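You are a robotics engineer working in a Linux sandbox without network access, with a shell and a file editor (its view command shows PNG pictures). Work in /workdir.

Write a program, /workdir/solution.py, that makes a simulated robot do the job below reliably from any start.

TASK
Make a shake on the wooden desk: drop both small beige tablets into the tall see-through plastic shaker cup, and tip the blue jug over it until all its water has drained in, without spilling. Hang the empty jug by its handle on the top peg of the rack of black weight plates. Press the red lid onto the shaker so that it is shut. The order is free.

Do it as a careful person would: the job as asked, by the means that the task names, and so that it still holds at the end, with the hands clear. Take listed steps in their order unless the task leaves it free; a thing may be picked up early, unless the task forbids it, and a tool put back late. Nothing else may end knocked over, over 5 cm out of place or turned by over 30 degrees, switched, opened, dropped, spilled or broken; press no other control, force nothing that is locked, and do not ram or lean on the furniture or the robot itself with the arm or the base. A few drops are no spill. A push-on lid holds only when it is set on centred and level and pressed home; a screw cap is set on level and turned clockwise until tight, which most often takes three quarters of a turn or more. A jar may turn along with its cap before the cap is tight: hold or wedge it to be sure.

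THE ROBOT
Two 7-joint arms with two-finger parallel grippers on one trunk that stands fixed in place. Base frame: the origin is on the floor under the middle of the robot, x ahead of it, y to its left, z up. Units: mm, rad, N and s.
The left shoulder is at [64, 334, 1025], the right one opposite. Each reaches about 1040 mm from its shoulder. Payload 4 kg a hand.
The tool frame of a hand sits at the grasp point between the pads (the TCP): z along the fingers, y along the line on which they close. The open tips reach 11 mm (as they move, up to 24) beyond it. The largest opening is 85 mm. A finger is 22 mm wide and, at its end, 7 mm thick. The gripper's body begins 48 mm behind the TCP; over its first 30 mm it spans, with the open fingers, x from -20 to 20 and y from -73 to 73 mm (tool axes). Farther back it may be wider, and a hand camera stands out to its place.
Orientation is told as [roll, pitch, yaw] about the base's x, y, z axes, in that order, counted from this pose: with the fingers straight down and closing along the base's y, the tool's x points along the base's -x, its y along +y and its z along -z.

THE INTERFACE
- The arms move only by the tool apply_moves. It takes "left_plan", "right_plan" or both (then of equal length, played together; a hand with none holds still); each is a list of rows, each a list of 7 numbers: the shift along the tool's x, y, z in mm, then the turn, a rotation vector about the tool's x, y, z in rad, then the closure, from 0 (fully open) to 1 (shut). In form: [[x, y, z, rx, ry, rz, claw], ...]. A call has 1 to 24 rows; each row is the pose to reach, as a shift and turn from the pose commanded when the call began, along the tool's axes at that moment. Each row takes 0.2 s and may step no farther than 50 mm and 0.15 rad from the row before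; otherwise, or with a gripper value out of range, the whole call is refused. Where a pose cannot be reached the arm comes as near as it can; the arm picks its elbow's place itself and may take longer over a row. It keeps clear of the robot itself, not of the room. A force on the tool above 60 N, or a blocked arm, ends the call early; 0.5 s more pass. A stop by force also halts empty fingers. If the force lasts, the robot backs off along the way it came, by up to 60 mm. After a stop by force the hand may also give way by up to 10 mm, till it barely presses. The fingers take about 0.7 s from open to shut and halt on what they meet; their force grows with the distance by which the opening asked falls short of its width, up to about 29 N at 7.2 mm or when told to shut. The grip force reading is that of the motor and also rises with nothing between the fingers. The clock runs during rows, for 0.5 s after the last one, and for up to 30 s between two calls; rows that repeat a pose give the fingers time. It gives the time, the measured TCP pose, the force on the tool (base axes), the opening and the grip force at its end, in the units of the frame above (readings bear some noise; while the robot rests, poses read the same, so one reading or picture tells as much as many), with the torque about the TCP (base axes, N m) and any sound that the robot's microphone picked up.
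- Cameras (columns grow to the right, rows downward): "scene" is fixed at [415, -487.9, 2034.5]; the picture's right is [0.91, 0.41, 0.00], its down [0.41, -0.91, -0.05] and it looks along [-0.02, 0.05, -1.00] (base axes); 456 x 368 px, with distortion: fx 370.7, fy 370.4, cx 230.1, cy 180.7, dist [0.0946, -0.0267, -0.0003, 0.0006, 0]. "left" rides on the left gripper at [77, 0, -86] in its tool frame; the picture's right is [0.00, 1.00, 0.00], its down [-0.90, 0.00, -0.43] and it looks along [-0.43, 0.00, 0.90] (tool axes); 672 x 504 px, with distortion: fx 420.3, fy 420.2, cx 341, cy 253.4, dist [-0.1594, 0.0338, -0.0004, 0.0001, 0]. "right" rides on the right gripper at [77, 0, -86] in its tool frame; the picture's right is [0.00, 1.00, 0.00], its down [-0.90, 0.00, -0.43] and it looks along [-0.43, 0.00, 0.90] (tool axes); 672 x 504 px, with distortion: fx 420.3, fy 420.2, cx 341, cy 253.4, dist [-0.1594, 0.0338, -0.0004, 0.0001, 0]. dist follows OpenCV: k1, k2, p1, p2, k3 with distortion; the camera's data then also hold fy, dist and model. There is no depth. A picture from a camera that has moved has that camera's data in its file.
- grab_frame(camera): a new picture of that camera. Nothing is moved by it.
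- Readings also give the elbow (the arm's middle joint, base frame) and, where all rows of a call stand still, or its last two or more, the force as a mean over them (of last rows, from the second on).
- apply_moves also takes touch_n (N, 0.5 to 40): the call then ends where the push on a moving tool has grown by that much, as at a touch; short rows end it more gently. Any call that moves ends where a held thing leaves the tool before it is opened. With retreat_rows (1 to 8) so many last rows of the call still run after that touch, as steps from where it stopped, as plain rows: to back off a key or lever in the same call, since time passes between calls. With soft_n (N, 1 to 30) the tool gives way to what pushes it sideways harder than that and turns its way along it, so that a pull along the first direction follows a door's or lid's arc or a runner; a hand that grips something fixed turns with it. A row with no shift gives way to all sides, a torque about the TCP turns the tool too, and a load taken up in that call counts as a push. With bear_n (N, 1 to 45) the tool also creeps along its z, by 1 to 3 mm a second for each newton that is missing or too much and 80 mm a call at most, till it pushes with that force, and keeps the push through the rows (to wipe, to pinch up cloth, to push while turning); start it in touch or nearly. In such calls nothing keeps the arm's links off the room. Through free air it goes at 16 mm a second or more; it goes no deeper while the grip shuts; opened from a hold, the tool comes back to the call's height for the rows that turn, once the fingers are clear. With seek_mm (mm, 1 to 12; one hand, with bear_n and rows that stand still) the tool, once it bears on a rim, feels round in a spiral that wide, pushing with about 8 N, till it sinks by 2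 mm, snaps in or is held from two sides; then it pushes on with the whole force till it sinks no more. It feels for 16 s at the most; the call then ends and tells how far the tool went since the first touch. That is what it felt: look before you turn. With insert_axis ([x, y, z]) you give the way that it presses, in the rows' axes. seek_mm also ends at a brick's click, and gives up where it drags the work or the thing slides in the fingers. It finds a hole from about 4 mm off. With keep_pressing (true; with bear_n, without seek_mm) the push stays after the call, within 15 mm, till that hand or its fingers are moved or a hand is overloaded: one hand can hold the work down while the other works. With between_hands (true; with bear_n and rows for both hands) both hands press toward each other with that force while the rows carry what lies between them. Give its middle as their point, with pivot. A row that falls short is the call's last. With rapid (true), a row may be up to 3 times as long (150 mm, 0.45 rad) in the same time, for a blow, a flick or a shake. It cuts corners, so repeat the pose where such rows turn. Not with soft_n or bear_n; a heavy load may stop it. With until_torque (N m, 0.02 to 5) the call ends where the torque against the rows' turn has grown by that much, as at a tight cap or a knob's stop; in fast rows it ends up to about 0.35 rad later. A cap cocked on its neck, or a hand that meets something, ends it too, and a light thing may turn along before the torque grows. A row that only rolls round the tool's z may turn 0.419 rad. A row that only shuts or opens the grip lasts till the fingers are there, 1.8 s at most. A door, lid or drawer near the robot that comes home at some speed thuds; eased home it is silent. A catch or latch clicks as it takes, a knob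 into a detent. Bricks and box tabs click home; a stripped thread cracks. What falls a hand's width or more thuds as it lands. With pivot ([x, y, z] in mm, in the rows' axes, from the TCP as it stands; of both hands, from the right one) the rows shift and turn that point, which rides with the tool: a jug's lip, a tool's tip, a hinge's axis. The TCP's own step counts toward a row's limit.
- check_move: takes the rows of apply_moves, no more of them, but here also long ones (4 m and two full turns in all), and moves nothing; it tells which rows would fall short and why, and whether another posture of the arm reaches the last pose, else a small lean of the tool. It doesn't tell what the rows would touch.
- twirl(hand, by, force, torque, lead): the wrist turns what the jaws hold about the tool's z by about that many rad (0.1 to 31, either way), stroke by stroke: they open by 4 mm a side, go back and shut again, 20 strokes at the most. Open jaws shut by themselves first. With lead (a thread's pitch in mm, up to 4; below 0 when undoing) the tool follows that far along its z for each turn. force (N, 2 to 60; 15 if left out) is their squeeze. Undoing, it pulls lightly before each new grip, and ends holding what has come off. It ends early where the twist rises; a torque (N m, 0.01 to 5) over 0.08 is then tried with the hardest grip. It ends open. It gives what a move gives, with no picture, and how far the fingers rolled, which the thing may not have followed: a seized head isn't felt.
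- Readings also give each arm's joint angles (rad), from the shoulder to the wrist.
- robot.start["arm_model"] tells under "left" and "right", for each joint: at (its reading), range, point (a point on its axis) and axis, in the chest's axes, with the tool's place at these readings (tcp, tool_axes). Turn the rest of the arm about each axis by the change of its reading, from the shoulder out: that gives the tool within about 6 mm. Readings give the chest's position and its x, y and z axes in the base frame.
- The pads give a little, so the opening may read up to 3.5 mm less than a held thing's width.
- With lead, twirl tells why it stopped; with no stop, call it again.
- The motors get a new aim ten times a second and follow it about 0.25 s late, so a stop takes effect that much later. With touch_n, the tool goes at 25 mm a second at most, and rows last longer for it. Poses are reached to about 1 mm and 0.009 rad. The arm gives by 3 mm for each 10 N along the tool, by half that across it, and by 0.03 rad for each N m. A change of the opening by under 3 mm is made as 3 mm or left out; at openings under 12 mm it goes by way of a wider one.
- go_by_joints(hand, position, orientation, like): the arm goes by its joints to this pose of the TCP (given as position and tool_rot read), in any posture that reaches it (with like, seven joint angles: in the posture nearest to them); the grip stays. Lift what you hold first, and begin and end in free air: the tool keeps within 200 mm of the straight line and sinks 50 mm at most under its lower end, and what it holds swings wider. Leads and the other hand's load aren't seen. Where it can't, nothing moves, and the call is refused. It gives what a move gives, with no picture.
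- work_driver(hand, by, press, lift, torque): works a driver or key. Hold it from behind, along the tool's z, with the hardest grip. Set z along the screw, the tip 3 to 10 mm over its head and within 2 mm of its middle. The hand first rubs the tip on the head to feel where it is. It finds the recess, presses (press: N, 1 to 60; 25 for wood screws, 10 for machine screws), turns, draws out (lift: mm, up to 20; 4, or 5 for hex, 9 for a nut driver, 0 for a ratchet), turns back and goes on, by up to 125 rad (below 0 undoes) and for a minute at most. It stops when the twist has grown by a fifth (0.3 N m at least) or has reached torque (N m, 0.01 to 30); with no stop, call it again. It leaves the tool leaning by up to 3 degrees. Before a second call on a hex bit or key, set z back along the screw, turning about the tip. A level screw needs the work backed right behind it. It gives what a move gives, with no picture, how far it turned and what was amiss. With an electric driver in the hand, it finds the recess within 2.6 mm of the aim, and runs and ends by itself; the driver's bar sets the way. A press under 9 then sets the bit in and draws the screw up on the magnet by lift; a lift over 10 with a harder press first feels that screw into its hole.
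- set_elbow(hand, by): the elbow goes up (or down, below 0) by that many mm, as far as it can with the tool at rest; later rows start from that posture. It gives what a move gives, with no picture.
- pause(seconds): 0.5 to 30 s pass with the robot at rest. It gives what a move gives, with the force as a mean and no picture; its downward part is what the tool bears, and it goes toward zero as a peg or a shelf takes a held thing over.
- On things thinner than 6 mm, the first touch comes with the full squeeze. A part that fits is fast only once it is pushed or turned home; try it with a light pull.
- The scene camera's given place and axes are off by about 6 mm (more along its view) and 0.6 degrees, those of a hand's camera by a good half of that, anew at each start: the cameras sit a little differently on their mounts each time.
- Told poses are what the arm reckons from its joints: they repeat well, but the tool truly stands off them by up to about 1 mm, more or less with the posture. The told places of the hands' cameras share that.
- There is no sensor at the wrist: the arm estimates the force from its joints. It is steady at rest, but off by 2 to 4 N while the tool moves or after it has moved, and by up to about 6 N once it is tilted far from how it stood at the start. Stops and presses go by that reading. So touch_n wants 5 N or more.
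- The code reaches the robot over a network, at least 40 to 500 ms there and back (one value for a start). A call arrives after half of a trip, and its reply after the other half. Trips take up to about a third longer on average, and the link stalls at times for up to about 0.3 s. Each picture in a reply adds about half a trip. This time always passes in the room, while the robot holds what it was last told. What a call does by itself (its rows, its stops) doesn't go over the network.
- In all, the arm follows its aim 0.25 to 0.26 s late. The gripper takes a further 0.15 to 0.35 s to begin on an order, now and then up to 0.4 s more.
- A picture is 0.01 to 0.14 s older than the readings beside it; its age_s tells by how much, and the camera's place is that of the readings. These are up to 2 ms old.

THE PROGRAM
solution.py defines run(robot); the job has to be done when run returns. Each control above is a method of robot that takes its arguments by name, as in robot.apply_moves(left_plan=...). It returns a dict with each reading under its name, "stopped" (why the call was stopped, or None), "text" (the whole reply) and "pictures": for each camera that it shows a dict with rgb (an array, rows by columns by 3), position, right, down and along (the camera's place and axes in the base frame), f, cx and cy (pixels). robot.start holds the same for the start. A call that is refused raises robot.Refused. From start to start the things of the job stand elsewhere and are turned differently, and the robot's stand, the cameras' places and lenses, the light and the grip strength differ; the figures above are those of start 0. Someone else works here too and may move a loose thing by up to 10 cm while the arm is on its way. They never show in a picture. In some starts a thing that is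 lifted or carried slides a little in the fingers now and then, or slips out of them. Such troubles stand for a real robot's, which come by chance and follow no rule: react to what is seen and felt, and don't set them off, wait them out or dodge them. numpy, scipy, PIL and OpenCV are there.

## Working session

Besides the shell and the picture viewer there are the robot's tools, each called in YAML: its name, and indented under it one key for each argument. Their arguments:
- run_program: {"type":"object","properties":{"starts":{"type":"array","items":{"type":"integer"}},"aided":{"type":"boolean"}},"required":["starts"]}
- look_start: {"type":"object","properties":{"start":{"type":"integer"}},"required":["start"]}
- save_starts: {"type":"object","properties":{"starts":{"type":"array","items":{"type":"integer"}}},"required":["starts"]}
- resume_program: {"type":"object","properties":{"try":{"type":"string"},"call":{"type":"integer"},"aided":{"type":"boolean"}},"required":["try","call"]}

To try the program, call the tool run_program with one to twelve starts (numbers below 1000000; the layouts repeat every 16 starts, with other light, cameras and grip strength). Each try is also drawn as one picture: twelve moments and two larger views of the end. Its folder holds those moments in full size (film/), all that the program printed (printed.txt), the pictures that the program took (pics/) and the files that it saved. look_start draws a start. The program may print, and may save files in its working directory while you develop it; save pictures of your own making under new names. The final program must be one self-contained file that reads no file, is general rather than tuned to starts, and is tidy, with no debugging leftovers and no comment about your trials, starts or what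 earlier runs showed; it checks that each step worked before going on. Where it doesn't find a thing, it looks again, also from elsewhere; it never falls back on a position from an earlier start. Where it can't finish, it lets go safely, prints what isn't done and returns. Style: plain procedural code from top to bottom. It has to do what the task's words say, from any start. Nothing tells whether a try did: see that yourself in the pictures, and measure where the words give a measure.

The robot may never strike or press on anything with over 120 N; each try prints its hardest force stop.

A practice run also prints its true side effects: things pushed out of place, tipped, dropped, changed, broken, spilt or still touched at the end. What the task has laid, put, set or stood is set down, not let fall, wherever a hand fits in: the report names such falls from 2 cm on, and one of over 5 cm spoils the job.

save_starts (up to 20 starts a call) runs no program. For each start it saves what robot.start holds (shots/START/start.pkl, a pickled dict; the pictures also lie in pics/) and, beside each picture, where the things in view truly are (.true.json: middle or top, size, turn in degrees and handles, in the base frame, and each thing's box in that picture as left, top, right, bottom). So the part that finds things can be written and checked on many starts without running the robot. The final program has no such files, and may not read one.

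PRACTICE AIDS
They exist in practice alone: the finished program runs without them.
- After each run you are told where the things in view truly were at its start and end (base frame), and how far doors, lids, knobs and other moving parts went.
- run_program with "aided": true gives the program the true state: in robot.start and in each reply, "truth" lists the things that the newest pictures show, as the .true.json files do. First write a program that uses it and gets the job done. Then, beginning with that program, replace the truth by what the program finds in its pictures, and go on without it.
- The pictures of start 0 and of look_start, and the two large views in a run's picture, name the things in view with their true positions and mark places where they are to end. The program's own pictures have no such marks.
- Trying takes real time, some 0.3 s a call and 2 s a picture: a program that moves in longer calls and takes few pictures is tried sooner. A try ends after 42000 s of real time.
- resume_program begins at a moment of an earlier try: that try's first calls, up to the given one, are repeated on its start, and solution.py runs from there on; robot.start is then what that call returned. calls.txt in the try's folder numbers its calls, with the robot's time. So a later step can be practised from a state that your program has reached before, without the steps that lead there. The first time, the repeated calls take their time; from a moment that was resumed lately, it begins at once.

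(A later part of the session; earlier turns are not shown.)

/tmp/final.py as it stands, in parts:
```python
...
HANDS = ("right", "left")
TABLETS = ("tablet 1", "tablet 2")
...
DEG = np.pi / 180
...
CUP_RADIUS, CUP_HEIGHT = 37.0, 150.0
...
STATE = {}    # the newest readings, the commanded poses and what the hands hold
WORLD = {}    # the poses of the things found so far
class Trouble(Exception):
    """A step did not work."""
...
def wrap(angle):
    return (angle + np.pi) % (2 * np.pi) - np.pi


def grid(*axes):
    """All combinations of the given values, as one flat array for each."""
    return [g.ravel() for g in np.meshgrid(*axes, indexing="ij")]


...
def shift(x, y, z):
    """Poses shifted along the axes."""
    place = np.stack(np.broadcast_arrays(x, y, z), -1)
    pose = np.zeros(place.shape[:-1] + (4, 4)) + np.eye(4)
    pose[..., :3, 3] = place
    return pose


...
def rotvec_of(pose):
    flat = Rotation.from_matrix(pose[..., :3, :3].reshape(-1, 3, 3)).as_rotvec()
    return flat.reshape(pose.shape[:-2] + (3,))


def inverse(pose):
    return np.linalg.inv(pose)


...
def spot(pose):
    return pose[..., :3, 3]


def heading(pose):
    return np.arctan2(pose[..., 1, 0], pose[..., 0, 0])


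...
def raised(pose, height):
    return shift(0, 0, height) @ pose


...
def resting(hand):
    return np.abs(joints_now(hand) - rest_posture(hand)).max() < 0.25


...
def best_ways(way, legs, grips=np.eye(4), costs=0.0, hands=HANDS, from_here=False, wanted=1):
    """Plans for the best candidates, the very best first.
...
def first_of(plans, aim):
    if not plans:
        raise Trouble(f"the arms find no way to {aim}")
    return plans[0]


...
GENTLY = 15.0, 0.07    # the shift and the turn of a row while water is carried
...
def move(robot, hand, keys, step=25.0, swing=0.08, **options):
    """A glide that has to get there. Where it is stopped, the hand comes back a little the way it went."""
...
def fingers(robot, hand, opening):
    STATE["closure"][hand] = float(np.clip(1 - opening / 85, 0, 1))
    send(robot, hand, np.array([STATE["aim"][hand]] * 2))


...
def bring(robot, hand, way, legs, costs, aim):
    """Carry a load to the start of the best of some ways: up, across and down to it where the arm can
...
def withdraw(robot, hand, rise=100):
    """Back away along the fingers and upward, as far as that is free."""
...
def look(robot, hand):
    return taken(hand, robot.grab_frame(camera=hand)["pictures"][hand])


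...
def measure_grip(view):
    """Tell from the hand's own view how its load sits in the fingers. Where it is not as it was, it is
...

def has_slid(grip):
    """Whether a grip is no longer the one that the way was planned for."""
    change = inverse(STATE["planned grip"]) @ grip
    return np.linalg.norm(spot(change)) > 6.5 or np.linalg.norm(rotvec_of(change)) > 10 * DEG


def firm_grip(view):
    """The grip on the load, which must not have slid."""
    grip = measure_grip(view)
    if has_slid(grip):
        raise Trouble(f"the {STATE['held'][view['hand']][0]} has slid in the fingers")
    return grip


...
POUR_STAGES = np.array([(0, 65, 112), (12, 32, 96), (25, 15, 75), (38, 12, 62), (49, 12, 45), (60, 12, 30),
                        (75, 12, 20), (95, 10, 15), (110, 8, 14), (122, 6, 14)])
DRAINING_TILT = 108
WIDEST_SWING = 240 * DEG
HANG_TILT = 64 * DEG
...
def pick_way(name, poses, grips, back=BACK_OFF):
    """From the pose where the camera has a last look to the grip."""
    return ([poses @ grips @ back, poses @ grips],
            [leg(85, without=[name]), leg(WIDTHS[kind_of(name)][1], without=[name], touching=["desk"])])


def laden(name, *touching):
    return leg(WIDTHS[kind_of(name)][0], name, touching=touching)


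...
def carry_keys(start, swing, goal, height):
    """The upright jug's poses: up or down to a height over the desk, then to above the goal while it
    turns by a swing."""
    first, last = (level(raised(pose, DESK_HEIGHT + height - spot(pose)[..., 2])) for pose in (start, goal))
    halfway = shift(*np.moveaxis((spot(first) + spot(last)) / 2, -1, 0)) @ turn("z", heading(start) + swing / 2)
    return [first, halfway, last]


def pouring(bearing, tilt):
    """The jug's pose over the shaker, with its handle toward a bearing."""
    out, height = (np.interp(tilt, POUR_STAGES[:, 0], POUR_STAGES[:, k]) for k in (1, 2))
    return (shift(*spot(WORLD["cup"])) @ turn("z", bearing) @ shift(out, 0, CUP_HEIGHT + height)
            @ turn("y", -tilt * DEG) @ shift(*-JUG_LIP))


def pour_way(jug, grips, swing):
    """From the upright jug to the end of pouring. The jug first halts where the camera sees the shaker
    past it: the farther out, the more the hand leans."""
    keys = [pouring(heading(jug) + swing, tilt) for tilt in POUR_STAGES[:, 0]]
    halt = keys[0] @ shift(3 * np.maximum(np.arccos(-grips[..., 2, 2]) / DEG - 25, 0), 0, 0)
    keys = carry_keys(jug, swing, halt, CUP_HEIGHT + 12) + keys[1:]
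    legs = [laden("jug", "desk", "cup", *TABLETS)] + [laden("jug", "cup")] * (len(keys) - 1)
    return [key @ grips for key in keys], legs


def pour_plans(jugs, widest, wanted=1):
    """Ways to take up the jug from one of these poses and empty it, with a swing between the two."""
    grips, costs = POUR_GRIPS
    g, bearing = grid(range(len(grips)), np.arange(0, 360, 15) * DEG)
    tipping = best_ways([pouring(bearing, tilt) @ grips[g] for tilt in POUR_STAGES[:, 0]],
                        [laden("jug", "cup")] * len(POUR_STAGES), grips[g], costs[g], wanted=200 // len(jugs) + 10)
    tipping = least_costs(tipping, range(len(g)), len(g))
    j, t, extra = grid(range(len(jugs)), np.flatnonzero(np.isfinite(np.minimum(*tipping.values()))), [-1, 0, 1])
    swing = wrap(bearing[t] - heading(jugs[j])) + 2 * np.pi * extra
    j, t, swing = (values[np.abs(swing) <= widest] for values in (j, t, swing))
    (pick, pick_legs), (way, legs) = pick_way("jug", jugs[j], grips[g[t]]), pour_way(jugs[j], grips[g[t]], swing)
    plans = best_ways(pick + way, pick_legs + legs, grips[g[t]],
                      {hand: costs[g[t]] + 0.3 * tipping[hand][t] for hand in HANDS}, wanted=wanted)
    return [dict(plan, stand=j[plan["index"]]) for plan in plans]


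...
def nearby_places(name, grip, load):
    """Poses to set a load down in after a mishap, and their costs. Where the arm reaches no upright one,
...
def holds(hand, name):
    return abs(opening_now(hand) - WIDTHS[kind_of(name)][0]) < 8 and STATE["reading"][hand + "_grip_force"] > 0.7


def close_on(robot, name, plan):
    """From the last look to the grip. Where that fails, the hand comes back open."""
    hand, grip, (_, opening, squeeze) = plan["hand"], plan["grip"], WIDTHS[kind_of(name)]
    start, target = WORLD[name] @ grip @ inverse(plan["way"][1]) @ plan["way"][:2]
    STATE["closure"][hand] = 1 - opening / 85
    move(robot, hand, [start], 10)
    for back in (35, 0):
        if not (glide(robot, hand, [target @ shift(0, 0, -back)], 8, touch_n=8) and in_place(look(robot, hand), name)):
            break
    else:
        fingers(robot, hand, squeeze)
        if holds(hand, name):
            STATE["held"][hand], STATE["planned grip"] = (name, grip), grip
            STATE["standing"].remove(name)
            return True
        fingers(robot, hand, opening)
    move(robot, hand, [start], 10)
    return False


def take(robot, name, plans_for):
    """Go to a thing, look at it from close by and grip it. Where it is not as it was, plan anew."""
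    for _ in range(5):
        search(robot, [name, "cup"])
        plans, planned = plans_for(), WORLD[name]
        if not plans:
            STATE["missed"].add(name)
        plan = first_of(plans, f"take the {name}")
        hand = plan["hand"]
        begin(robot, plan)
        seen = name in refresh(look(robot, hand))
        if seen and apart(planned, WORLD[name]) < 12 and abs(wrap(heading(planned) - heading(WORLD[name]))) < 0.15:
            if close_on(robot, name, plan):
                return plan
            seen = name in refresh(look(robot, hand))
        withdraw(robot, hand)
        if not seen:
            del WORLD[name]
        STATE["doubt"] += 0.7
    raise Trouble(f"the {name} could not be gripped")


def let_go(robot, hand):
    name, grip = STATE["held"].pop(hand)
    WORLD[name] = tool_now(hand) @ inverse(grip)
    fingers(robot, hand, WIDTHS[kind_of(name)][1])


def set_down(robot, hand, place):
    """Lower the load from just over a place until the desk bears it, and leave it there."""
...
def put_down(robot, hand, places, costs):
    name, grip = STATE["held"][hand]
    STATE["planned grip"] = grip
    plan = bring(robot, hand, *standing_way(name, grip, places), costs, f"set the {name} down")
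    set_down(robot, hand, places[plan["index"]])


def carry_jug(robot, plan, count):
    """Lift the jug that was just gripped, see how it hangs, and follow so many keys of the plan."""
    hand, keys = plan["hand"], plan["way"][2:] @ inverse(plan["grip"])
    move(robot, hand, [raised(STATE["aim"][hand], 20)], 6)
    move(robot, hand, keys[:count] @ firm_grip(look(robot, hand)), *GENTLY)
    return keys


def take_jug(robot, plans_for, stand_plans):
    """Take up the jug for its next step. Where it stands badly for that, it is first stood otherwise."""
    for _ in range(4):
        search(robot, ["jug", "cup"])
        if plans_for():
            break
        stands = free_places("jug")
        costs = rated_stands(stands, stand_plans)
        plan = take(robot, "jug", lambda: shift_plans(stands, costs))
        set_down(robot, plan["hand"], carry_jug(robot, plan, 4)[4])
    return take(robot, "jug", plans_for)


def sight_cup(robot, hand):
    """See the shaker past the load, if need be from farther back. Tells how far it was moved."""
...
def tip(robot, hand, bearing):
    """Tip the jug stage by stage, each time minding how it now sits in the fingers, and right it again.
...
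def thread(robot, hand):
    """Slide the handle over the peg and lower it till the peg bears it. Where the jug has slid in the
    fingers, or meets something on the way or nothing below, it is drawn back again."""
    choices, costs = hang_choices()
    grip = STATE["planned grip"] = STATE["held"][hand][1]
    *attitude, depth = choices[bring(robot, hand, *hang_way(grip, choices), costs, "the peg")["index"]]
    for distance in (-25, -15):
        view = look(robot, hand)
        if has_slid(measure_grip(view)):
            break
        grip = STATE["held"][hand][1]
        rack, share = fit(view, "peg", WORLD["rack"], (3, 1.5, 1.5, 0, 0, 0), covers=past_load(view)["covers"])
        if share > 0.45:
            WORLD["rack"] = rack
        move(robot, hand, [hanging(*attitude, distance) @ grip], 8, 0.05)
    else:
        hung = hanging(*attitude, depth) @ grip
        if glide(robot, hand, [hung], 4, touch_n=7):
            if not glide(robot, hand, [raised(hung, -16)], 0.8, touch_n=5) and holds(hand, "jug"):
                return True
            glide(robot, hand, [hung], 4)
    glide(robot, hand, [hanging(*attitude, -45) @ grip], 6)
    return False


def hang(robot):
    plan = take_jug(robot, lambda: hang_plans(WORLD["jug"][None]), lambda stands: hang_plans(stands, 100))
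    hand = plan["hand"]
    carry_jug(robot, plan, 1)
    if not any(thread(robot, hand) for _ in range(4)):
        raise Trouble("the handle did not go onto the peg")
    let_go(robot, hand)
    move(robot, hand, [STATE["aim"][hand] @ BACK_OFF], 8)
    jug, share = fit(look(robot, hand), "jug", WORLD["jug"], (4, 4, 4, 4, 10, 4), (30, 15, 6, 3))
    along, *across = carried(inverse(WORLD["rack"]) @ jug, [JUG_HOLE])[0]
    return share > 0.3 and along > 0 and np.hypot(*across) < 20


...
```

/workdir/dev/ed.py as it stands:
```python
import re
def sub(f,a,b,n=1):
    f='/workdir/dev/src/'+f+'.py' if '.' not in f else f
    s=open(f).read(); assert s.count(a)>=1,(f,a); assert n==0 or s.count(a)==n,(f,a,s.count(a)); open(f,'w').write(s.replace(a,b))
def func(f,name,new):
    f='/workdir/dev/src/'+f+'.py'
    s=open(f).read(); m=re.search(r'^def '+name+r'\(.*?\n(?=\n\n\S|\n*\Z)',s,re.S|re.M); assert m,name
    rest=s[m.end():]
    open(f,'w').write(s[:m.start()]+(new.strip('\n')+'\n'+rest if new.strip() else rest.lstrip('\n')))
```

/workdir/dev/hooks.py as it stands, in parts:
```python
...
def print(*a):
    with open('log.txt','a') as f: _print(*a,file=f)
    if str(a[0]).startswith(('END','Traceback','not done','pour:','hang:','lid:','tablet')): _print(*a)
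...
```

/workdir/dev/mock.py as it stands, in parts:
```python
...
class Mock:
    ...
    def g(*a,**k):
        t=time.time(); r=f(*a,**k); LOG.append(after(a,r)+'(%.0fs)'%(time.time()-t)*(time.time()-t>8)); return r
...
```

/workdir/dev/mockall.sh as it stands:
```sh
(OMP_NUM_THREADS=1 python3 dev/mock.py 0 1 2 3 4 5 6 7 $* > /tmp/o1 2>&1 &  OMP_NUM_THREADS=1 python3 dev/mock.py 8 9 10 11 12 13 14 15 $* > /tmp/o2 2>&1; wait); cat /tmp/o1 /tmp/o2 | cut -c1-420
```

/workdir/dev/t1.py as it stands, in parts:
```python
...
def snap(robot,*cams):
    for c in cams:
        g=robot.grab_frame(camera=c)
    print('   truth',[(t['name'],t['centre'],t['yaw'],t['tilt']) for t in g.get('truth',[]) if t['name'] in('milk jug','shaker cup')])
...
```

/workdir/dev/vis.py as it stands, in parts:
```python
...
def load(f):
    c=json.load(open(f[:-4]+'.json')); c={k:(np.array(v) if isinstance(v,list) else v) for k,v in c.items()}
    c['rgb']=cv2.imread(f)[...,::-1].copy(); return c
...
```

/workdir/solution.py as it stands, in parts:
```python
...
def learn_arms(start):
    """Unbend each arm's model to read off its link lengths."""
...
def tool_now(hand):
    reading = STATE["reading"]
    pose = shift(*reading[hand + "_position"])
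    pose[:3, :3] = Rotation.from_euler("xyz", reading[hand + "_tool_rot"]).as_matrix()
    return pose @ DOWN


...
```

```bash
cd /workdir; cat > /tmp/e.py <<'E'
exec(open('/workdir/dev/ed.py').read())
func('i_steps','carry_jug','''
def carry_jug(robot, hand, keys):
    """Carry the jug through these poses of it, minding before and after each how it sits in the fingers."""
    for key in keys:
        move(robot, hand, [key @ firm_grip(look(robot, hand))], *GENTLY)
    firm_grip(look(robot, hand))


def lift_jug(robot, plan):
    """Lift the jug that was just gripped off the desk. Returns its further poses in the plan."""
    move(robot, plan["hand"], [raised(STATE["aim"][plan["hand"]], 20)], 6)
    return plan["way"][2:] @ inverse(plan["grip"])
''')
sub('i_steps','''        set_down(robot, plan["hand"], carry_jug(robot, plan, 4)[4])
''','''        keys = lift_jug(robot, plan)
        carry_jug(robot, plan["hand"], keys[:3])
        set_down(robot, plan["hand"], keys[4])
''')
sub('i_steps','''    hand = plan["hand"]
    bearing = heading(carry_jug(robot, plan, 3)[2])
    for _ in range(3):
        if sight_cup(robot, hand) < 12:
            break
        grip, swing = STATE["held"][hand][1], np.arange(-180, 181, 15) * DEG
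        jug = STATE["aim"][hand] @ inverse(grip)
        way = first_of(best_ways(*pour_way(jug, grip, swing), grip, 0.0, [hand], True), "the shaker")["way"]
        move(robot, hand, way[:3], *GENTLY)
        bearing = heading(way[2] @ inverse(grip))
    else:
        raise Trouble("the shaker does not stay in place")
    if tip(robot, hand, bearing) < DRAINING_TILT:
''','''    hand, keys = plan["hand"], lift_jug(robot, plan)
    for _ in range(3):
        carry_jug(robot, hand, keys[:4])
        if sight_cup(robot, hand) < 12:
            break
        grip = STATE["held"][hand][1]
        way, legs = pour_way(STATE["aim"][hand] @ inverse(grip), grip, *grid(np.arange(-180, 181, 15) * DEG, OVER_CUP))
        keys = first_of(best_ways(way, legs, grip, 0.0, [hand], True), "the shaker")["way"] @ inverse(grip)
    else:
        raise Trouble("the shaker does not stay in place")
    if tip(robot, hand, heading(keys[3])) < DRAINING_TILT:
''')
sub('i_steps','''    carry_jug(robot, plan, 1)
''','''    carry_jug(robot, hand, lift_jug(robot, plan))
''')
sub('i_steps','''        if has_slid(measure_grip(view)):
            break
''','''        if has_slid(measure_grip(view), np.inf, 25):
            raise Trouble("the jug swings loosely in the fingers")
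        if has_slid(STATE["held"][hand][1]):
            break
''')
func('g_look','has_slid','''
def has_slid(grip, shifted=6.5, turned=10):
    """Whether a grip is no longer the one that the way was planned for."""
    change = inverse(STATE["planned grip"]) @ grip
    return np.linalg.norm(spot(change)) > shifted or np.linalg.norm(rotvec_of(change)) > turned * DEG
''')
func('h_ways','pour_way','''
def pour_way(jug, grips, swing, height):
    """From the upright jug to the end of pouring. The jug first halts where the camera sees the shaker
    past it: the farther out, the more the hand leans."""
    keys = [pouring(heading(jug) + swing, tilt) for tilt in POUR_STAGES[:, 0]]
    halt = keys[0] @ shift(3 * np.maximum(np.arccos(-grips[..., 2, 2]) / DEG - 25, 0), 0, 0)
    legs = [laden("jug", "desk", "cup", *TABLETS), laden("jug"), laden("jug")] + [laden("jug", "cup")] * len(keys)
    return [key @ grips for key in carry_keys(jug, swing, halt, height) + [halt] + keys[1:]], legs
''')
sub('h_ways','''    j, t, extra = grid(range(len(jugs)), np.flatnonzero(np.isfinite(np.minimum(*tipping.values()))), [-1, 0, 1])
    swing = wrap(bearing[t] - heading(jugs[j])) + 2 * np.pi * extra
    j, t, swing = (values[np.abs(swing) <= widest] for values in (j, t, swing))
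    (pick, pick_legs), (way, legs) = pick_way("jug", jugs[j], grips[g[t]]), pour_way(jugs[j], grips[g[t]], swing)
''','''    j, t, extra, height = grid(range(len(jugs)), np.flatnonzero(np.isfinite(np.minimum(*tipping.values()))),
                               [-1, 0, 1], OVER_CUP)
    swing = wrap(bearing[t] - heading(jugs[j])) + 2 * np.pi * extra
    j, t, swing, height = (values[np.abs(swing) <= widest] for values in (j, t, swing, height))
    pick, pick_legs = pick_way("jug", jugs[j], grips[g[t]])
    way, legs = pour_way(jugs[j], grips[g[t]], swing, height)
''')
sub('h_ways','''DRAINING_TILT = 108
''','''OVER_CUP = CUP_HEIGHT + np.array([12, 40])    # heights at which the jug's foot may pass over the shaker
DRAINING_TILT = 108
''')
sub('i_steps','''            STATE["held"][hand], STATE["planned grip"] = (name, grip), grip
''','''            STATE["held"][hand], STATE["planned grip"], STATE["gripped at"] = (name, grip), grip, target
''')
func('i_steps','recover','''
def get_rid_of(robot, hand, tries):
    """Set down what the hand holds. Where that has failed, the hand first moves off, or goes back to where it
    gripped, turned as it was then, so that a loose load swings back."""
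    name = STATE["held"][hand][0]
    if tries % 2:
        withdraw(robot, hand)
    elif tries:
        bring(robot, hand, [raised(STATE["gripped at"], np.array([70, 120, 180]))], [laden(name)], 0.0, "go back")
    grip = STATE["held"][hand][1] if name in TABLETS else measure_grip(look(robot, hand))
    put_down(robot, hand, *nearby_places(name, grip, STATE["aim"][hand] @ inverse(grip)))


def recover(robot):
    """After a mishap: note what was lost, set down what is still held, and draw the hands back."""
    for hand in HANDS:
        for tries in range(7):
            name = STATE["held"].get(hand, [None])[0]
            if name and not holds(hand, name):
                let_go(robot, hand)
                STATE["standing"].add(name)
                STATE["missed"].add(name)
            elif name:
                try:
                    get_rid_of(robot, hand, tries)
                except Trouble as trouble:
                    print(trouble)
                    STATE["doubt"] += 1
        if not resting(hand):
            withdraw(robot, hand)
    while STATE["missed"]:
        WORLD.pop(STATE["missed"].pop(), None)
''')
E
python3 /tmp/e.py; cat dev/src/*.py > /tmp/final.py; python3 dev/lint.py /tmp/final.py; bash dev/mockall.sh
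```

```text
unused global run
1873 lines
0 5 sim 288 cpu 9 tR220/0:2.5 >shaker:1.7 tR200/10:1.7 >shaker:1.5 jR0/30:1.3 tip122 >down:1.8 set[-320  -55] jR156/30:1.4 >peg:1.0 lR230/0:1.9 >shaker:0.4
1 5 sim 276 cpu 9 tR180/5:2.8 >shaker:1.6 tR180/20:1.8 >shaker:2.5 jR330/15:5.8 tip122 >down:1.6 set[-320  -55] jR156/30:1.4 >peg:0.8 lR230/0:2.0 >shaker:0.4
2 5 sim 298 cpu 10 tR170/10:2.8 >shaker:1.9 tR210/5:1.8 >shaker:1.6 jR330/15:3.5 tip122 >down:1.6 set[-360  -55] jR156/30:1.5 >peg:1.2 lR230/0:2.0 >shaker:0.4
3 5 sim 277 cpu 10 tR60/5:1.6 >shaker:1.8 tR120/10:2.5 >shaker:1.8 jR0/30:1.2 tip122 >down:2.0 set[-280  -55] jR156/15:1.8 >peg:1.0 lR230/0:1.9 >shaker:0.6
4 5 sim 293 cpu 12 tR130/0:3.9 >shaker:2.5 tR150/60:4.2 >shaker:1.7 jR345/30:1.2 tip122 >down:2.9 set[-360 -125] jR204/15:2.9 >peg:2.2 lR230/0:1.8 >shaker:0.2
5 5 sim 288 cpu 7 jR320/30:6.1 tip122 >down:4.0 set[-560 -125] jR156/30:2.4 >peg:1.6 tR100/35:2.6 >shaker:2.1 tR130/40:2.4 >shaker:1.7 lR140/12:2.7 >shaker:0.3
6 5 sim 327 cpu 9 tR210/30:5.3 >shaker:1.6 tL110/65:9.9 >shaker:2.1 jR140/30:7.2 set[-360  -55] jR30/45:2.4 tip122 >down:5.5 set[-360  -55] jR156/30:5.3 >peg:1.9 lR140/12:2.5 >shaker:0.7
7 5 sim 281 cpu 6 tL70/45:4.3 >shaker:2.0 tL130/40:3.0 >shaker:2.1 jR330/45:3.9 tip122 >down:8.9 set[-360  -90] jR204/15:8.6 >peg:7.8 lR290/0:2.2 >shaker:0.7
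8 5 sim 275 cpu 8 tR50/5:3.2 >shaker:1.7 tR130/20:1.8 >shaker:1.7 jR15/30:2.3 tip122 >down:1.9 set[-320  -55] jR156/30:1.8 >peg:0.5 lR290/0:2.2 >shaker:0.4
9 5 sim 283 cpu 8 tR80/35:2.0 >shaker:1.9 tR110/15:1.8 >shaker:3.0 jR330/30:2.1 tip122 >down:1.8 set[-320  -55] jR156/15:1.8 >peg:0.9 lR290/0:2.0 >shaker:0.4
10 5 sim 286 cpu 8 tR70/30:2.0 >shaker:1.7 tR120/15:1.8 >shaker:3.0 jR30/15:6.7 tip122 >down:1.9 set[-200  -55] jR156/15:1.7 >peg:0.9 lR230/0:1.9 >shaker:0.5
11 5 sim 318 cpu 10 tL80/25:2.8 >shaker:2.1 tL120/50:3.4 >shaker:2.1 jL195/60:3.8 set[-400  -55] jR345/30:2.4 tip122 >down:5.2 set[-440  -55] jR156/15:5.0 >peg:2.9 lR140/12:2.5 >shaker:0.7
12 5 sim 331 cpu 10 tL50/40:2.9 >shaker:2.3 tL120/55:3.5 >shaker:2.1 jR30/45:25.9 set[-360  -55] jR330/30:1.8 tip122 >down:7.1 set[-400  -55] jL180/60:5.8 >peg:2.9 lR140/12:4.5 >shaker:0.2
13 5 sim 327 cpu 10 tL90/20:2.8 >shaker:2.8 tL120/55:3.7 >shaker:2.1 jL180/60:4.8 set[-360  -55] jR330/30:3.7 tip122 >down:4.1 set[-360  -55] jR204/15:3.9 >peg:3.6 lR290/0:2.0 >shaker:0.5
14 5 sim 280 cpu 7 tR130/10:5.0 >shaker:2.3 tR110/35:2.0 >shaker:1.8 jR30/45:2.0 tip122 >down:3.3 set[-400  -55] jR156/15:3.2 >peg:1.8 lR140/12:2.4 >shaker:0.2
15 5 sim 292 cpu 10 tR160/5:3.1 >shaker:2.0 tR280/0:1.7 >shaker:1.9 jR0/30:1.7 tip122 >down:2.0 set[-240  -55] jR156/15:1.9 >peg:1.0 lR220/0:3.1 >shaker:0.7
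```

```bash
cd /workdir; grep -n "32[0-9]\.\|33[0-9]\." runs/026_start102/calls.txt | head -20; grep -c REFUSED runs/026_start102/log.txt; ls /tmp/*.py | head -40; grep -l base64 /tmp/*.py runs/*/solution.py | tail -3
```

```text
169:169 321.7 s apply_moves
170:170 321.8 s grab_frame
171:171 324.2 s apply_moves
172:172 327.4 s go_by_joints
173:173 328.6 s go_by_joints
174:174 328.7 s grab_frame
175:175 330.8 s apply_moves
176:176 334.4 s apply_moves
177:177 334.5 s grab_frame
178:178 336.1 s apply_moves
179:179 338.4 s apply_moves
0
/tmp/e.py
/tmp/final.py
/tmp/inhand.py
/tmp/m5.py
/tmp/op.py
/tmp/r92.py
/tmp/solution_008.py
/tmp/t.py
/tmp/w.py
/tmp/y.py
runs/024_start69/solution.py
```

```bash
cd /workdir; tail -32 runs/024_start69/solution.py | cut -c1-260
```

```text
def run(robot):
    prepare(robot)
    try:
        make_shake(robot)
    except (Trouble, robot.Refused) as trouble:
        print(trouble)
        recover(robot)
    for name, words in JOB.items():
        if name not in STATE["done"]:
            print(f"not done: {words}")


import pickle,base64
K=pickle.loads(base64.b64decode('gASV5AwAAAAAAAB9lCiMBXdvcmxklH2UKIwEZGVza5SMFm51bXB5Ll9jb3JlLm11bHRpYXJyYXmUjAxfcmVjb25zdHJ1Y3SUk5SMBW51bXB5lIwHbmRhcnJheZSTlEsAhZRDAWKUh5RSlChLAUsESwSGlGgHjAVkdHlwZZSTlIwCZjiUiYiHlFKUKEsDjAE8lE5OTkr/////Sv////9LAHSUYolDgLNir06
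np.set_printoptions(precision=2,suppress=True,linewidth=200)
def run(robot):
    learn_arms(K['start']); WORLD.update(K['world'])
    STATE.update(reading=robot.start,heard='',held=K['held'],done=K['done'],missed=set(),doubt=0.,standing=K['standing'],chance=np.random.default_rng(0))
    STATE['aim']={h:tool_now(h) for h in HANDS}; STATE['closure']={'right':1.,'left':0.}
    h='right'; q=joints_now(h); print('q',q,'other',joints_now('left'),'range',ARM[h]['range'])
    choices,costs=hang_choices(); g=STATE['held'][h][1]
    goal=best_ways(*hang_way(g,choices),g,costs,[h])[0]['posture']; print('goal',goal)
    R=route(h,goal); print(R)
    def attempt_hop(t):
        try: hop(robot,h,t); print('ok  ',t-q,'off',np.abs(joints_now(h)-t).max().round(2)); return True
        except robot.Refused as e: print('REF ',t-q,spot(forward(h,t)[0])-spot(forward(h,q)[0])); return False
    d=R[0]-q
    for s in (0.05,0.12,0.25,0.5,1.0):
        if attempt_hop(q+d/np.abs(d).max()*s):
            try: hop(robot,h,q)
            except robot.Refused: print('no way back'); q=joints_now(h)
```

```bash
cd /workdir; cat > dev/probe.py <<'E'
"""python3 dev/probe.py run snapcall gripcall 'python body'"""
import sys,pickle,base64,glob
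run,k,g,body=sys.argv[1],int(sys.argv[2]),int(sys.argv[3]),sys.argv[4]
S=pickle.load(open(f'/workdir/runs/{run}/snap.pkl','rb')); s=dict(S[k]); s.pop('covers')
d=pickle.load(open(f"/workdir/shots/{int(run.split('start')[1])%16}/start.pkl",'rb'))
s['start']={k:v for k,v in d.items() if k in('arm_model','chest position')}; s['gripped']=S[g]['aim'][S[g]['cam']]
src=''.join(open(f).read() for f in sorted(glob.glob('/workdir/dev/src/*.py')))
src+=f'''

import pickle,base64
K=pickle.loads(base64.b64decode({base64.b64encode(pickle.dumps(s))!r}))
def run(robot):
    learn_arms(K['start']); WORLD.update(K['world'])
    STATE.update(reading=robot.start,heard='',held=K['held'],done=K['done'],missed=set(),doubt=0.,standing=K['standing'],chance=np.random.default_rng(0),offset=K['offset'],mount=K['mount'],closure=K['closure'],brightest={{h:0. for h in HANDS}})
    STATE['aim']={{h:tool_now(h) for h in HANDS}}; STATE['gripped at']=K['gripped']; hand=K['cam']
    if hand in STATE['held']: STATE['planned grip']=STATE['held'][hand][1]
'''+''.join('    '+l+'\n' for l in body.split('\n'))
open('/workdir/solution.py','w').write(src+open('/workdir/dev/hooks.py').read())
E
python3 dev/probe.py 026_start102 174 167 'try: print(thread(robot,hand))
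except Trouble as t: print("hang:",t); recover(robot)
attempt(robot,"hang",hang)'; tail -95 solution.py | head -16 | cut -c1-200
```

```text
import pickle,base64
K=pickle.loads(base64.b64decode(b'gASVOBIAAAAAAAB9lCiMA2NhbZSMBXJpZ2h0lIwFd29ybGSUfZQojARkZXNrlIwWbnVtcHkuX2NvcmUubXVsdGlhcnJheZSMDF9yZWNvbnN0cnVjdJSTlIwFbnVtcHmUjAduZGFycmF5lJOUSwCFlEMBYpSHlFKUKEsBSw
def run(robot):
    learn_arms(K['start']); WORLD.update(K['world'])
    STATE.update(reading=robot.start,heard='',held=K['held'],done=K['done'],missed=set(),doubt=0.,standing=K['standing'],chance=np.random.default_rng(0),offset=K['offset'],mount=K['mount'],closure=K['
    STATE['aim']={h:tool_now(h) for h in HANDS}; STATE['gripped at']=K['gripped']; hand=K['cam']
    if hand in STATE['held']: STATE['planned grip']=STATE['held'][hand][1]
    try: print(thread(robot,hand))
    except Trouble as t: print("hang:",t); recover(robot)
    attempt(robot,"hang",hang)


# ======== development hooks (not part of the program)
import pickle,time,re,traceback
np.set_printoptions(precision=1,suppress=True,linewidth=220)
```

resume_program:
  try: "026_start102"
  call: 173

```text
start 102: the program ran to its end; ended at 398 s after 43 calls; force stops 0; side effects: none; picture: runs/027_start102/film.png
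truly, at the start (base frame, mm): whey tablet middle [733.0, -296.0, 788.0], turned 81.0 degrees; shaker top [677.0, -233.0, 788.0], turned -61.0 degrees; whey tablet middle [984.0, -67.0, 788.0], turned -167.0 degrees; milk jug middle [836.0, -143.0, 830.0], turned 47.0 degrees; shaker cup middle [677.0, -233.0, 855.0], turned -61.0 degrees; plate tree top peg top [499.0, 399.0, 1132.0], turned -45.0 degrees; primer can button middle [325.0, -608.0, 933.0], slid to -0.0 (shut 0.0, open 4.0); primer can middle [325.0, -608.0, 851.0], turned 45.0 degrees; paint pot lid middle [375.0, -686.0, 819.0], turned -135.0 degrees; weight plate middle [528.0, 429.0, 1117.0], turned -45.0 degrees; paint pot lid middle [339.0, -721.0, 819.0], turned -135.0 degrees; paint pot lid middle [410.0, -651.0, 819.0], turned -135.0 degrees; sanding block middle [226.0, -693.0, 795.0], turned 45.0 degrees; paint pot lid middle [445.0, -615.0, 819.0], turned -135.0 degrees; paint pot middle [375.0, -686.0, 796.0], turned -135.0 degrees; paint pot middle [339.0, -721.0, 796.0], turned -135.0 degrees
truly, at the end (base frame, mm): shaker top [678.0, -234.0, 788.0], turned -61.0 degrees; whey tablet middle [681.0, -222.0, 796.0], turned 178.0 degrees; milk jug middle [474.0, 375.0, 1081.0], turned 134.0 degrees; shaker cup middle [678.0, -234.0, 855.0], turned -61.0 degrees; plate tree top peg top [499.0, 399.0, 1132.0], turned -45.0 degrees; weight plate middle [528.0, 429.0, 1117.0], turned -45.0 degrees; weight plate middle [547.0, 447.0, 1117.0], turned -45.0 degrees; weight plate middle [522.0, 423.0, 897.0], turned -45.0 degrees; weight plate middle [545.0, 445.0, 897.0], turned -45.0 degrees; weight plate middle [496.0, 397.0, 617.0], turned -45.0 degrees; weight plate middle [520.0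, 421.0, 617.0], turned -45.0 degrees; weight plate middle [544.0, 445.0, 617.0], turned -45.0 degrees
truly, parts that move: primer can button slides from 0 (shut) to 4 (open) mm: -0 at the start, -0 to -0 on the way, -0 at the end; spray booth lamp switch slides from 0 (shut) to 16 (open) mm: 0 at the start, 0 to 0 on the way, 0 at the end; spray booth fan switch slides from 0 (shut) to 16 (open) mm: 0 at the start, 0 to 0 on the way, 0 at the end; coin counter zero button slides from 0 (shut) to 2 (open) mm: -0 at the start, -0 to -0 on the way, -0 at the end; card shredder power switch slides from 0 (shut) to 16 (open) mm: 0 at the start, 0 to 0 on the way, 0 at the end
hang: the jug swings loosely in the fingers
END ['hang', 'pour', 'tablet 1', 'tablet 2'] t=398 calls 43 pics 13 cpu 5
```

```bash
cd /workdir; cut -c1-190 runs/027_start102/log.txt | head -50; cat dev/src/*.py dev/hooks.py > solution.py
```

```text
  -- thread ['right'] t=0
#1 330.0 apply r rows4  desk[-322.   495.4  297. ] op62.0/22.4 F[ 1.5 -0.4 -0.5] slack0.95  
  brought the peg cost 1.7 25
#2 look right 0.82 [-0.7 -1.7  0.1] 
    grip change [-30.9   0.8  11. ] [ -3.5 -49.9  -0.9] tilt 22.3 [0.04, 0.01, 0.1, 0.03, 0.04, 0.04, 0.09, 0.11, 0.09, 0.73, 0.7, 0.09, 0.1, 0.76] water 0
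hang: the jug swings loosely in the fingers
===== recover [] t=330
#3 look right 0.82 [-0.7 -1.7  0.1] 
    grip change [-0.  -0.1 -0.1] [-0.2  0.1 -0. ] tilt 22.2 [0.76] water 0
#4 335.3 apply r rows18  desk[-274.4  127.1  291. ] op62.0/23.1 F[-0.4  2.1 -1.9] slack0.97  
#5 339.5 apply r rows18  desk[-244.6  -92.1  137.4] op62.0/23.3 F[ 1.   0.6 -2. ] slack0.52  
  brought set the jug down cost 9.9 225
  -- set_down ['right'] t=340
#6 340.9 apply r rows4  desk[-244.6  -92.   137.8] op62.0/22.8 F[ 0.9  0.8 -2. ] slack0.52  
#7 look right 0.82 [-0.7 -1.7  0.1] 
    grip change [ 0.1 -0.   0.1] [-0.1 -0.2  0.4] tilt 0.8 [0.76] water 0
#8 342.8 apply r rows5  desk[-245.3  -91.6  122.3] op62.0/22.9 F[0.6 0.  0. ] slack0.52  
#9 look right 0.82 [-0.7 -1.7  0.1] 
    grip change [-0.  0.  0.] [-0.1 -0.   0.1] tilt 0.3 [0.76] water 0
#10 345.0 apply r rows7 touch desk[-244.9  -91.7  108.7] op62.0/22.4 F[ 0.  -0.7  0.8] slack0.51  
#11 348.6 apply r rows15 touch desk[-244.6  -91.8  102.6] op62.0/22.6 F[0.7 1.9 0.6] slack0.49 stopped in row 15 (right hand): the force on the tool changed by as much as was asked; the comm
#12 350.0 apply r rows2  desk[-246.4  -92.8  102.5] op85.2/0.0 F[-0.9  1.   0.7] slack0.50  
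#13 353.0 apply r rows12  desk[-325.5 -120.7  117.4] op85.2/0.0 F[3.1 1.2 1.1] slack0.76  
#14 look right 0.82 [-0.7 -1.7  0.1] 
    seen: jug [-239.6  -89.6]  moved0.6   scores [0.52, 0.66, 0.0]
  -- withdraw ['right'] t=353
#15 356.5 apply r rows11  desk[-366.3 -133.4  225.4] op85.2/0.1 F[ 0.6  1.1 -1.1] slack0.87  
===== hang [] t=356
  -- take ['jug'] t=356
  begin right 156/60 cost 3.9
#17 look right 0.82 [-0.9 -1.6  0.3] 
    seen: jug [-239.2  -89.7]  moved0.4   scores [0.51, 0.68, 0.0]
#18 361.0 apply r rows4  desk[-310.5 -109.6  118.1] op85.2/0.0 F[0.2 0.6 2.2] slack0.79  
#19 363.9 apply r rows10 touch desk[-268.7  -97.6   92.4] op85.2/0.0 F[-1.3 -0.2 -0.8] slack0.65  
#20 look right 0.85 [-0.9 -1.6  0.2] 
      fit jug 0.70 [-0.5  0.  -1.2] [ 0.   0.  -0.1]
#21 366.8 apply r rows8 touch desk[-239.4  -89.5   75.6] op85.2/0.0 F[-1.7 -1.7  0.1] slack0.50  
#22 look right 0.85 [-0.9 -1.6  0.2] 
      fit jug 0.65 [-0.4 -0.6 -1.9] [0.  0.  0.2]
#23 369.0 apply r rows2  desk[-239.6  -89.8   76.1] op64.4/23.9 F[-1.8  0.1 -0.3] slack0.50  
#24 371.0 apply r rows7  desk[-238.9  -90.    96.5] op64.4/23.6 F[-2.1  0.2 -1.5] slack0.49  
#25 look right 0.85 [-0.9 -1.6  0.2] 
    grip change [-1.5  0.   1.1] [ 0.7 -0.4  0.4] tilt 0.9 [0.87] water 0
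#26 373.0 apply r rows6  desk[-240.4  -89.8  137.6] op64.4/24.3 F[ 0.   0.2 -1.4] slack0.54  
#27 look right 0.85 [-0.9 -1.6  0.2] 
    grip change [ 0.  0. -0.] [ 0.  -0.1 -0. ] tilt 0.1 [0.88] water 0
  -- thread ['right'] t=373
#29 go_by_joints REFUSED it found no way there; nothing moved
#30 go_by_joints REFUSED it found no way there; nothing moved
  brought the peg cost 0.5 27
```

```bash
cd /workdir && cat dev/src/*.py > /tmp/final.py && python3 dev/lint.py /tmp/final.py; wc -l dev/src/*.py; time bash dev/mockall.sh -s 2 2>&1 | tail -40
```

```text
unused global run
1873 lines
  137 dev/src/a_head.py
   83 dev/src/b_kin.py
  166 dev/src/c_space.py
  105 dev/src/d_plan.py
  189 dev/src/e_move.py
  395 dev/src/f_see.py
  151 dev/src/g_look.py
  232 dev/src/h_ways.py
  414 dev/src/i_steps.py
 1872 total
3 2 sim 638 cpu 33 tR60/5:1.6 >shaker:1.8 tR120/10:2.5 >shaker:1.8 jR0/30:1.2 ~12/-2@2 >down:2.4 set[-360 -125] jR0/30:0.9 ~10/20@17 >down:3.0 set[-440  -90] jR330/15:5.0 ~13/3@3 >down:22.6 set[-480 -125] jR345/30:2.7 ~12/12@3 >down:3.5 set[-440 -125] jR0/30:3.3 ~12/0@0 >down:4.5 set[-360 -125] jR0/45:2.8 ~2/3@3 ~8/-5@5 >down:3.1 set[-320 -125] jR345/30:2.3 ~7/-1@1 >down:4.1 set[-400 -125] jR0/30:1.8 ~9/-2@2 >down:0.
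pour: the jug has slid in the fingers
4 5 sim 361 cpu 11 tR130/0:3.9 >shaker:2.5 tR150/60:4.2 >shaker:1.7 jR345/30:1.2 ~5/-5@5 ~4/0@38 >down:3.5 set[-360 -125] jR345/30:1.1 tip122 >down:2.9 set[-360 -125] jR204/15:2.9 >peg:2.2 lR230/0:1.8 >shaker:0.2
5 5 sim 288 cpu 7 jR320/30:6.1 tip122 >down:4.0 set[-560 -125] jR156/30:2.4 >peg:1.6 tR100/35:2.6 >shaker:2.1 tR130/40:2.4 >shaker:1.7 lR140/12:2.7 >shaker:0.3
pour: the jug has slid in the fingers
6 5 sim 387 cpu 11 tR210/30:5.3 >shaker:1.6 tL110/65:9.9 >shaker:2.1 jR140/30:7.2 set[-360  -55] jR30/45:2.4 ~11/22@12 >down:3.5 set[-360  -55] jR30/30:3.9 tip122 >down:7.4 set[-400  -55] jR156/15:5.6 >peg:2.9 lR140/12:2.5 >shaker:0.7
hang: the jug has slid in the fingers
hang: the jug has slid in the fingers
7 5 sim 367 cpu 9 tL70/45:4.3 >shaker:2.0 tL130/40:3.0 >shaker:2.1 jR330/45:3.9 ~10/2@119 tip120 >down:8.6 set[-320  -55] jL168/60:6.7 ~8/0@0 >down:1.1 set[-360  -55] jL168/60:4.2 ~11/-4@4 >down:0.8 set[-360  -55] jL168/60:4.8 >peg:2.6 lR290/0:4.3 >shaker:0.4
pour: the jug has slid in the fingers
pour: the jug has slid in the fingers
pour: the jug has slid in the fingers
8 5 sim 437 cpu 16 tR50/5:3.2 >shaker:1.7 tR130/20:1.8 >shaker:1.7 jR15/30:2.3 ~10/11@83 >down:1.9 set[-360  -90] jR15/45:1.4 ~13/1@1 >down:1.5 set[-360  -90] jR0/30:2.0 ~13/1@1 >down:0.6 set[-360  -90] jR15/30:2.3 tip122 >down:2.9 set[-320  -55] jR156/15:2.4 >peg:1.0 ~8/-10@54 >peg:0.2 lR290/0:2.0 >shaker:1.0
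pour: the jug has slid in the fingers
pour: the jug has slid in the fingers
the jug has slid in the fingers
pour: the jug could not be tipped far enough
the jug has slid in the fingers
pour: the jug has slid in the fingers
pour: the jug has slid in the fingers
pour: the jug has slid in the fingers
pour: the jug could not be tipped far enough
pour: the jug has slid in the fingers
pour: the jug has slid in the fingers
9 5 sim 805 cpu 31 tR80/35:2.0 >shaker:1.9 tR110/15:1.8 >shaker:3.0 jR330/30:2.1 ~11/2@2 >down:2.2 set[-560 -125] jR345/30:0.9 ~7/5@5 >down:1.8 ~8/-4@4 >down:2.6 set[-560 -125] jR345/45:1.2 ~13/18@104 tip104 >down:2.2 ~8/2@2 >down:2.3 set[-560 -125] jR0/30:1.1 ~7/2@2 >down:1.7 set[-560 -125] jR345/45:1.7 ~12/0@0 >down:2.0 set[-560 -125] jR345/30:1.9 ~12/13@25 >down:2.7 set[-560 -125] jR0/30:1.7 ~2/4@4 ~6/15@106 tip10
pour: the jug has slid in the fingers
pour: the jug has slid in the fingers
10 5 sim 406 cpu 14 tR70/30:2.0 >shaker:1.7 tR120/15:1.8 >shaker:3.0 jR30/15:6.7 ~7/-1@1 >down:6.1 set[-360  -55] jR330/15:3.5 ~13/-1@1 >down:20.4 set[-400 -125] jR330/30:2.4 ~4/1@19 tip122 ~11/2@2 >down:3.9 set[-280  -55] jR168/15:2.1 >peg:1.8 lR230/0:1.9 >shaker:0.4
11 5 sim 318 cpu 11 tL80/25:2.8 >shaker:2.1 tL120/50:3.4 >shaker:2.1 jL195/60:3.8 set[-400  -55] jR345/30:2.4 ~5/5@116 tip116 >down:5.2 set[-440  -55] jR156/15:5.0 >peg:2.9 lR140/12:2.5 >shaker:0.7
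12 5 sim 331 cpu 10 tL50/40:2.9 >shaker:2.3 tL120/55:3.5 >shaker:2.1 jR30/45:25.9 set[-360  -55] jR330/30:1.8 tip122 >down:7.1 set[-400  -55] jL180/60:5.8 >peg:2.9 lR140/12:4.5 >shaker:0.2
pour: the jug has slid in the fingers
13 5 sim 368 cpu 12 tL90/20:2.8 >shaker:2.8 tL120/55:3.7 >shaker:2.1 jL180/60:4.8 set[-360  -55] jR330/30:3.7 ~13/-5@5 >down:2.4 set[-320  -90] jR330/30:1.7 tip122 >down:4.1 set[-360  -55] jR204/15:3.9 >peg:3.6 lR290/0:2.0 >shaker:0.5
pour: the jug has slid in the fingers
the jug has slid in the fingers
pour: the jug has slid in the fingers
pour: the jug has slid in the fingers
14 5 sim 464 cpu 11 tR130/10:5.0 >shaker:2.3 tR110/35:2.0 >shaker:1.8 jR30/45:2.0 ~11/0@0 >down:1.8 ~11/2@2 >down:2.4 set[-360  -90] jR30/45:1.8 ~13/19@78 >down:2.5 set[-400  -55] jR30/45:2.7 ~9/-5@5 >down:2.5 set[-400  -55] jR30/45:2.5 tip122 ~3/-3@3 >down:5.2 set[-360  -55] jR156/30:4.3 >peg:0.7 lR140/12:2.5 >shaker:0.2
pour: the jug has slid in the fingers
pour: the jug has slid in the fingers
15 5 sim 399 cpu 17 tR160/5:3.1 >shaker:2.0 tR280/0:1.7 >shaker:1.9 jR0/30:1.7 ~8/4@4 ~12/-3@0 >down:1.8 set[-357  -91] jR0/30:1.3 ~10/13@1 ~6/-4@4 >down:4.1 set[-400  -90] jR0/30:2.8 tip122 >down:2.8 set[-200 -125] jR156/0:2.4 >peg:1.4 ~9/-10@54 >peg:0.6 lR220/0:3.1 >shaker:0.5
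real	2m14.137s
user	4m10.774s
sys	0m1.455s
```

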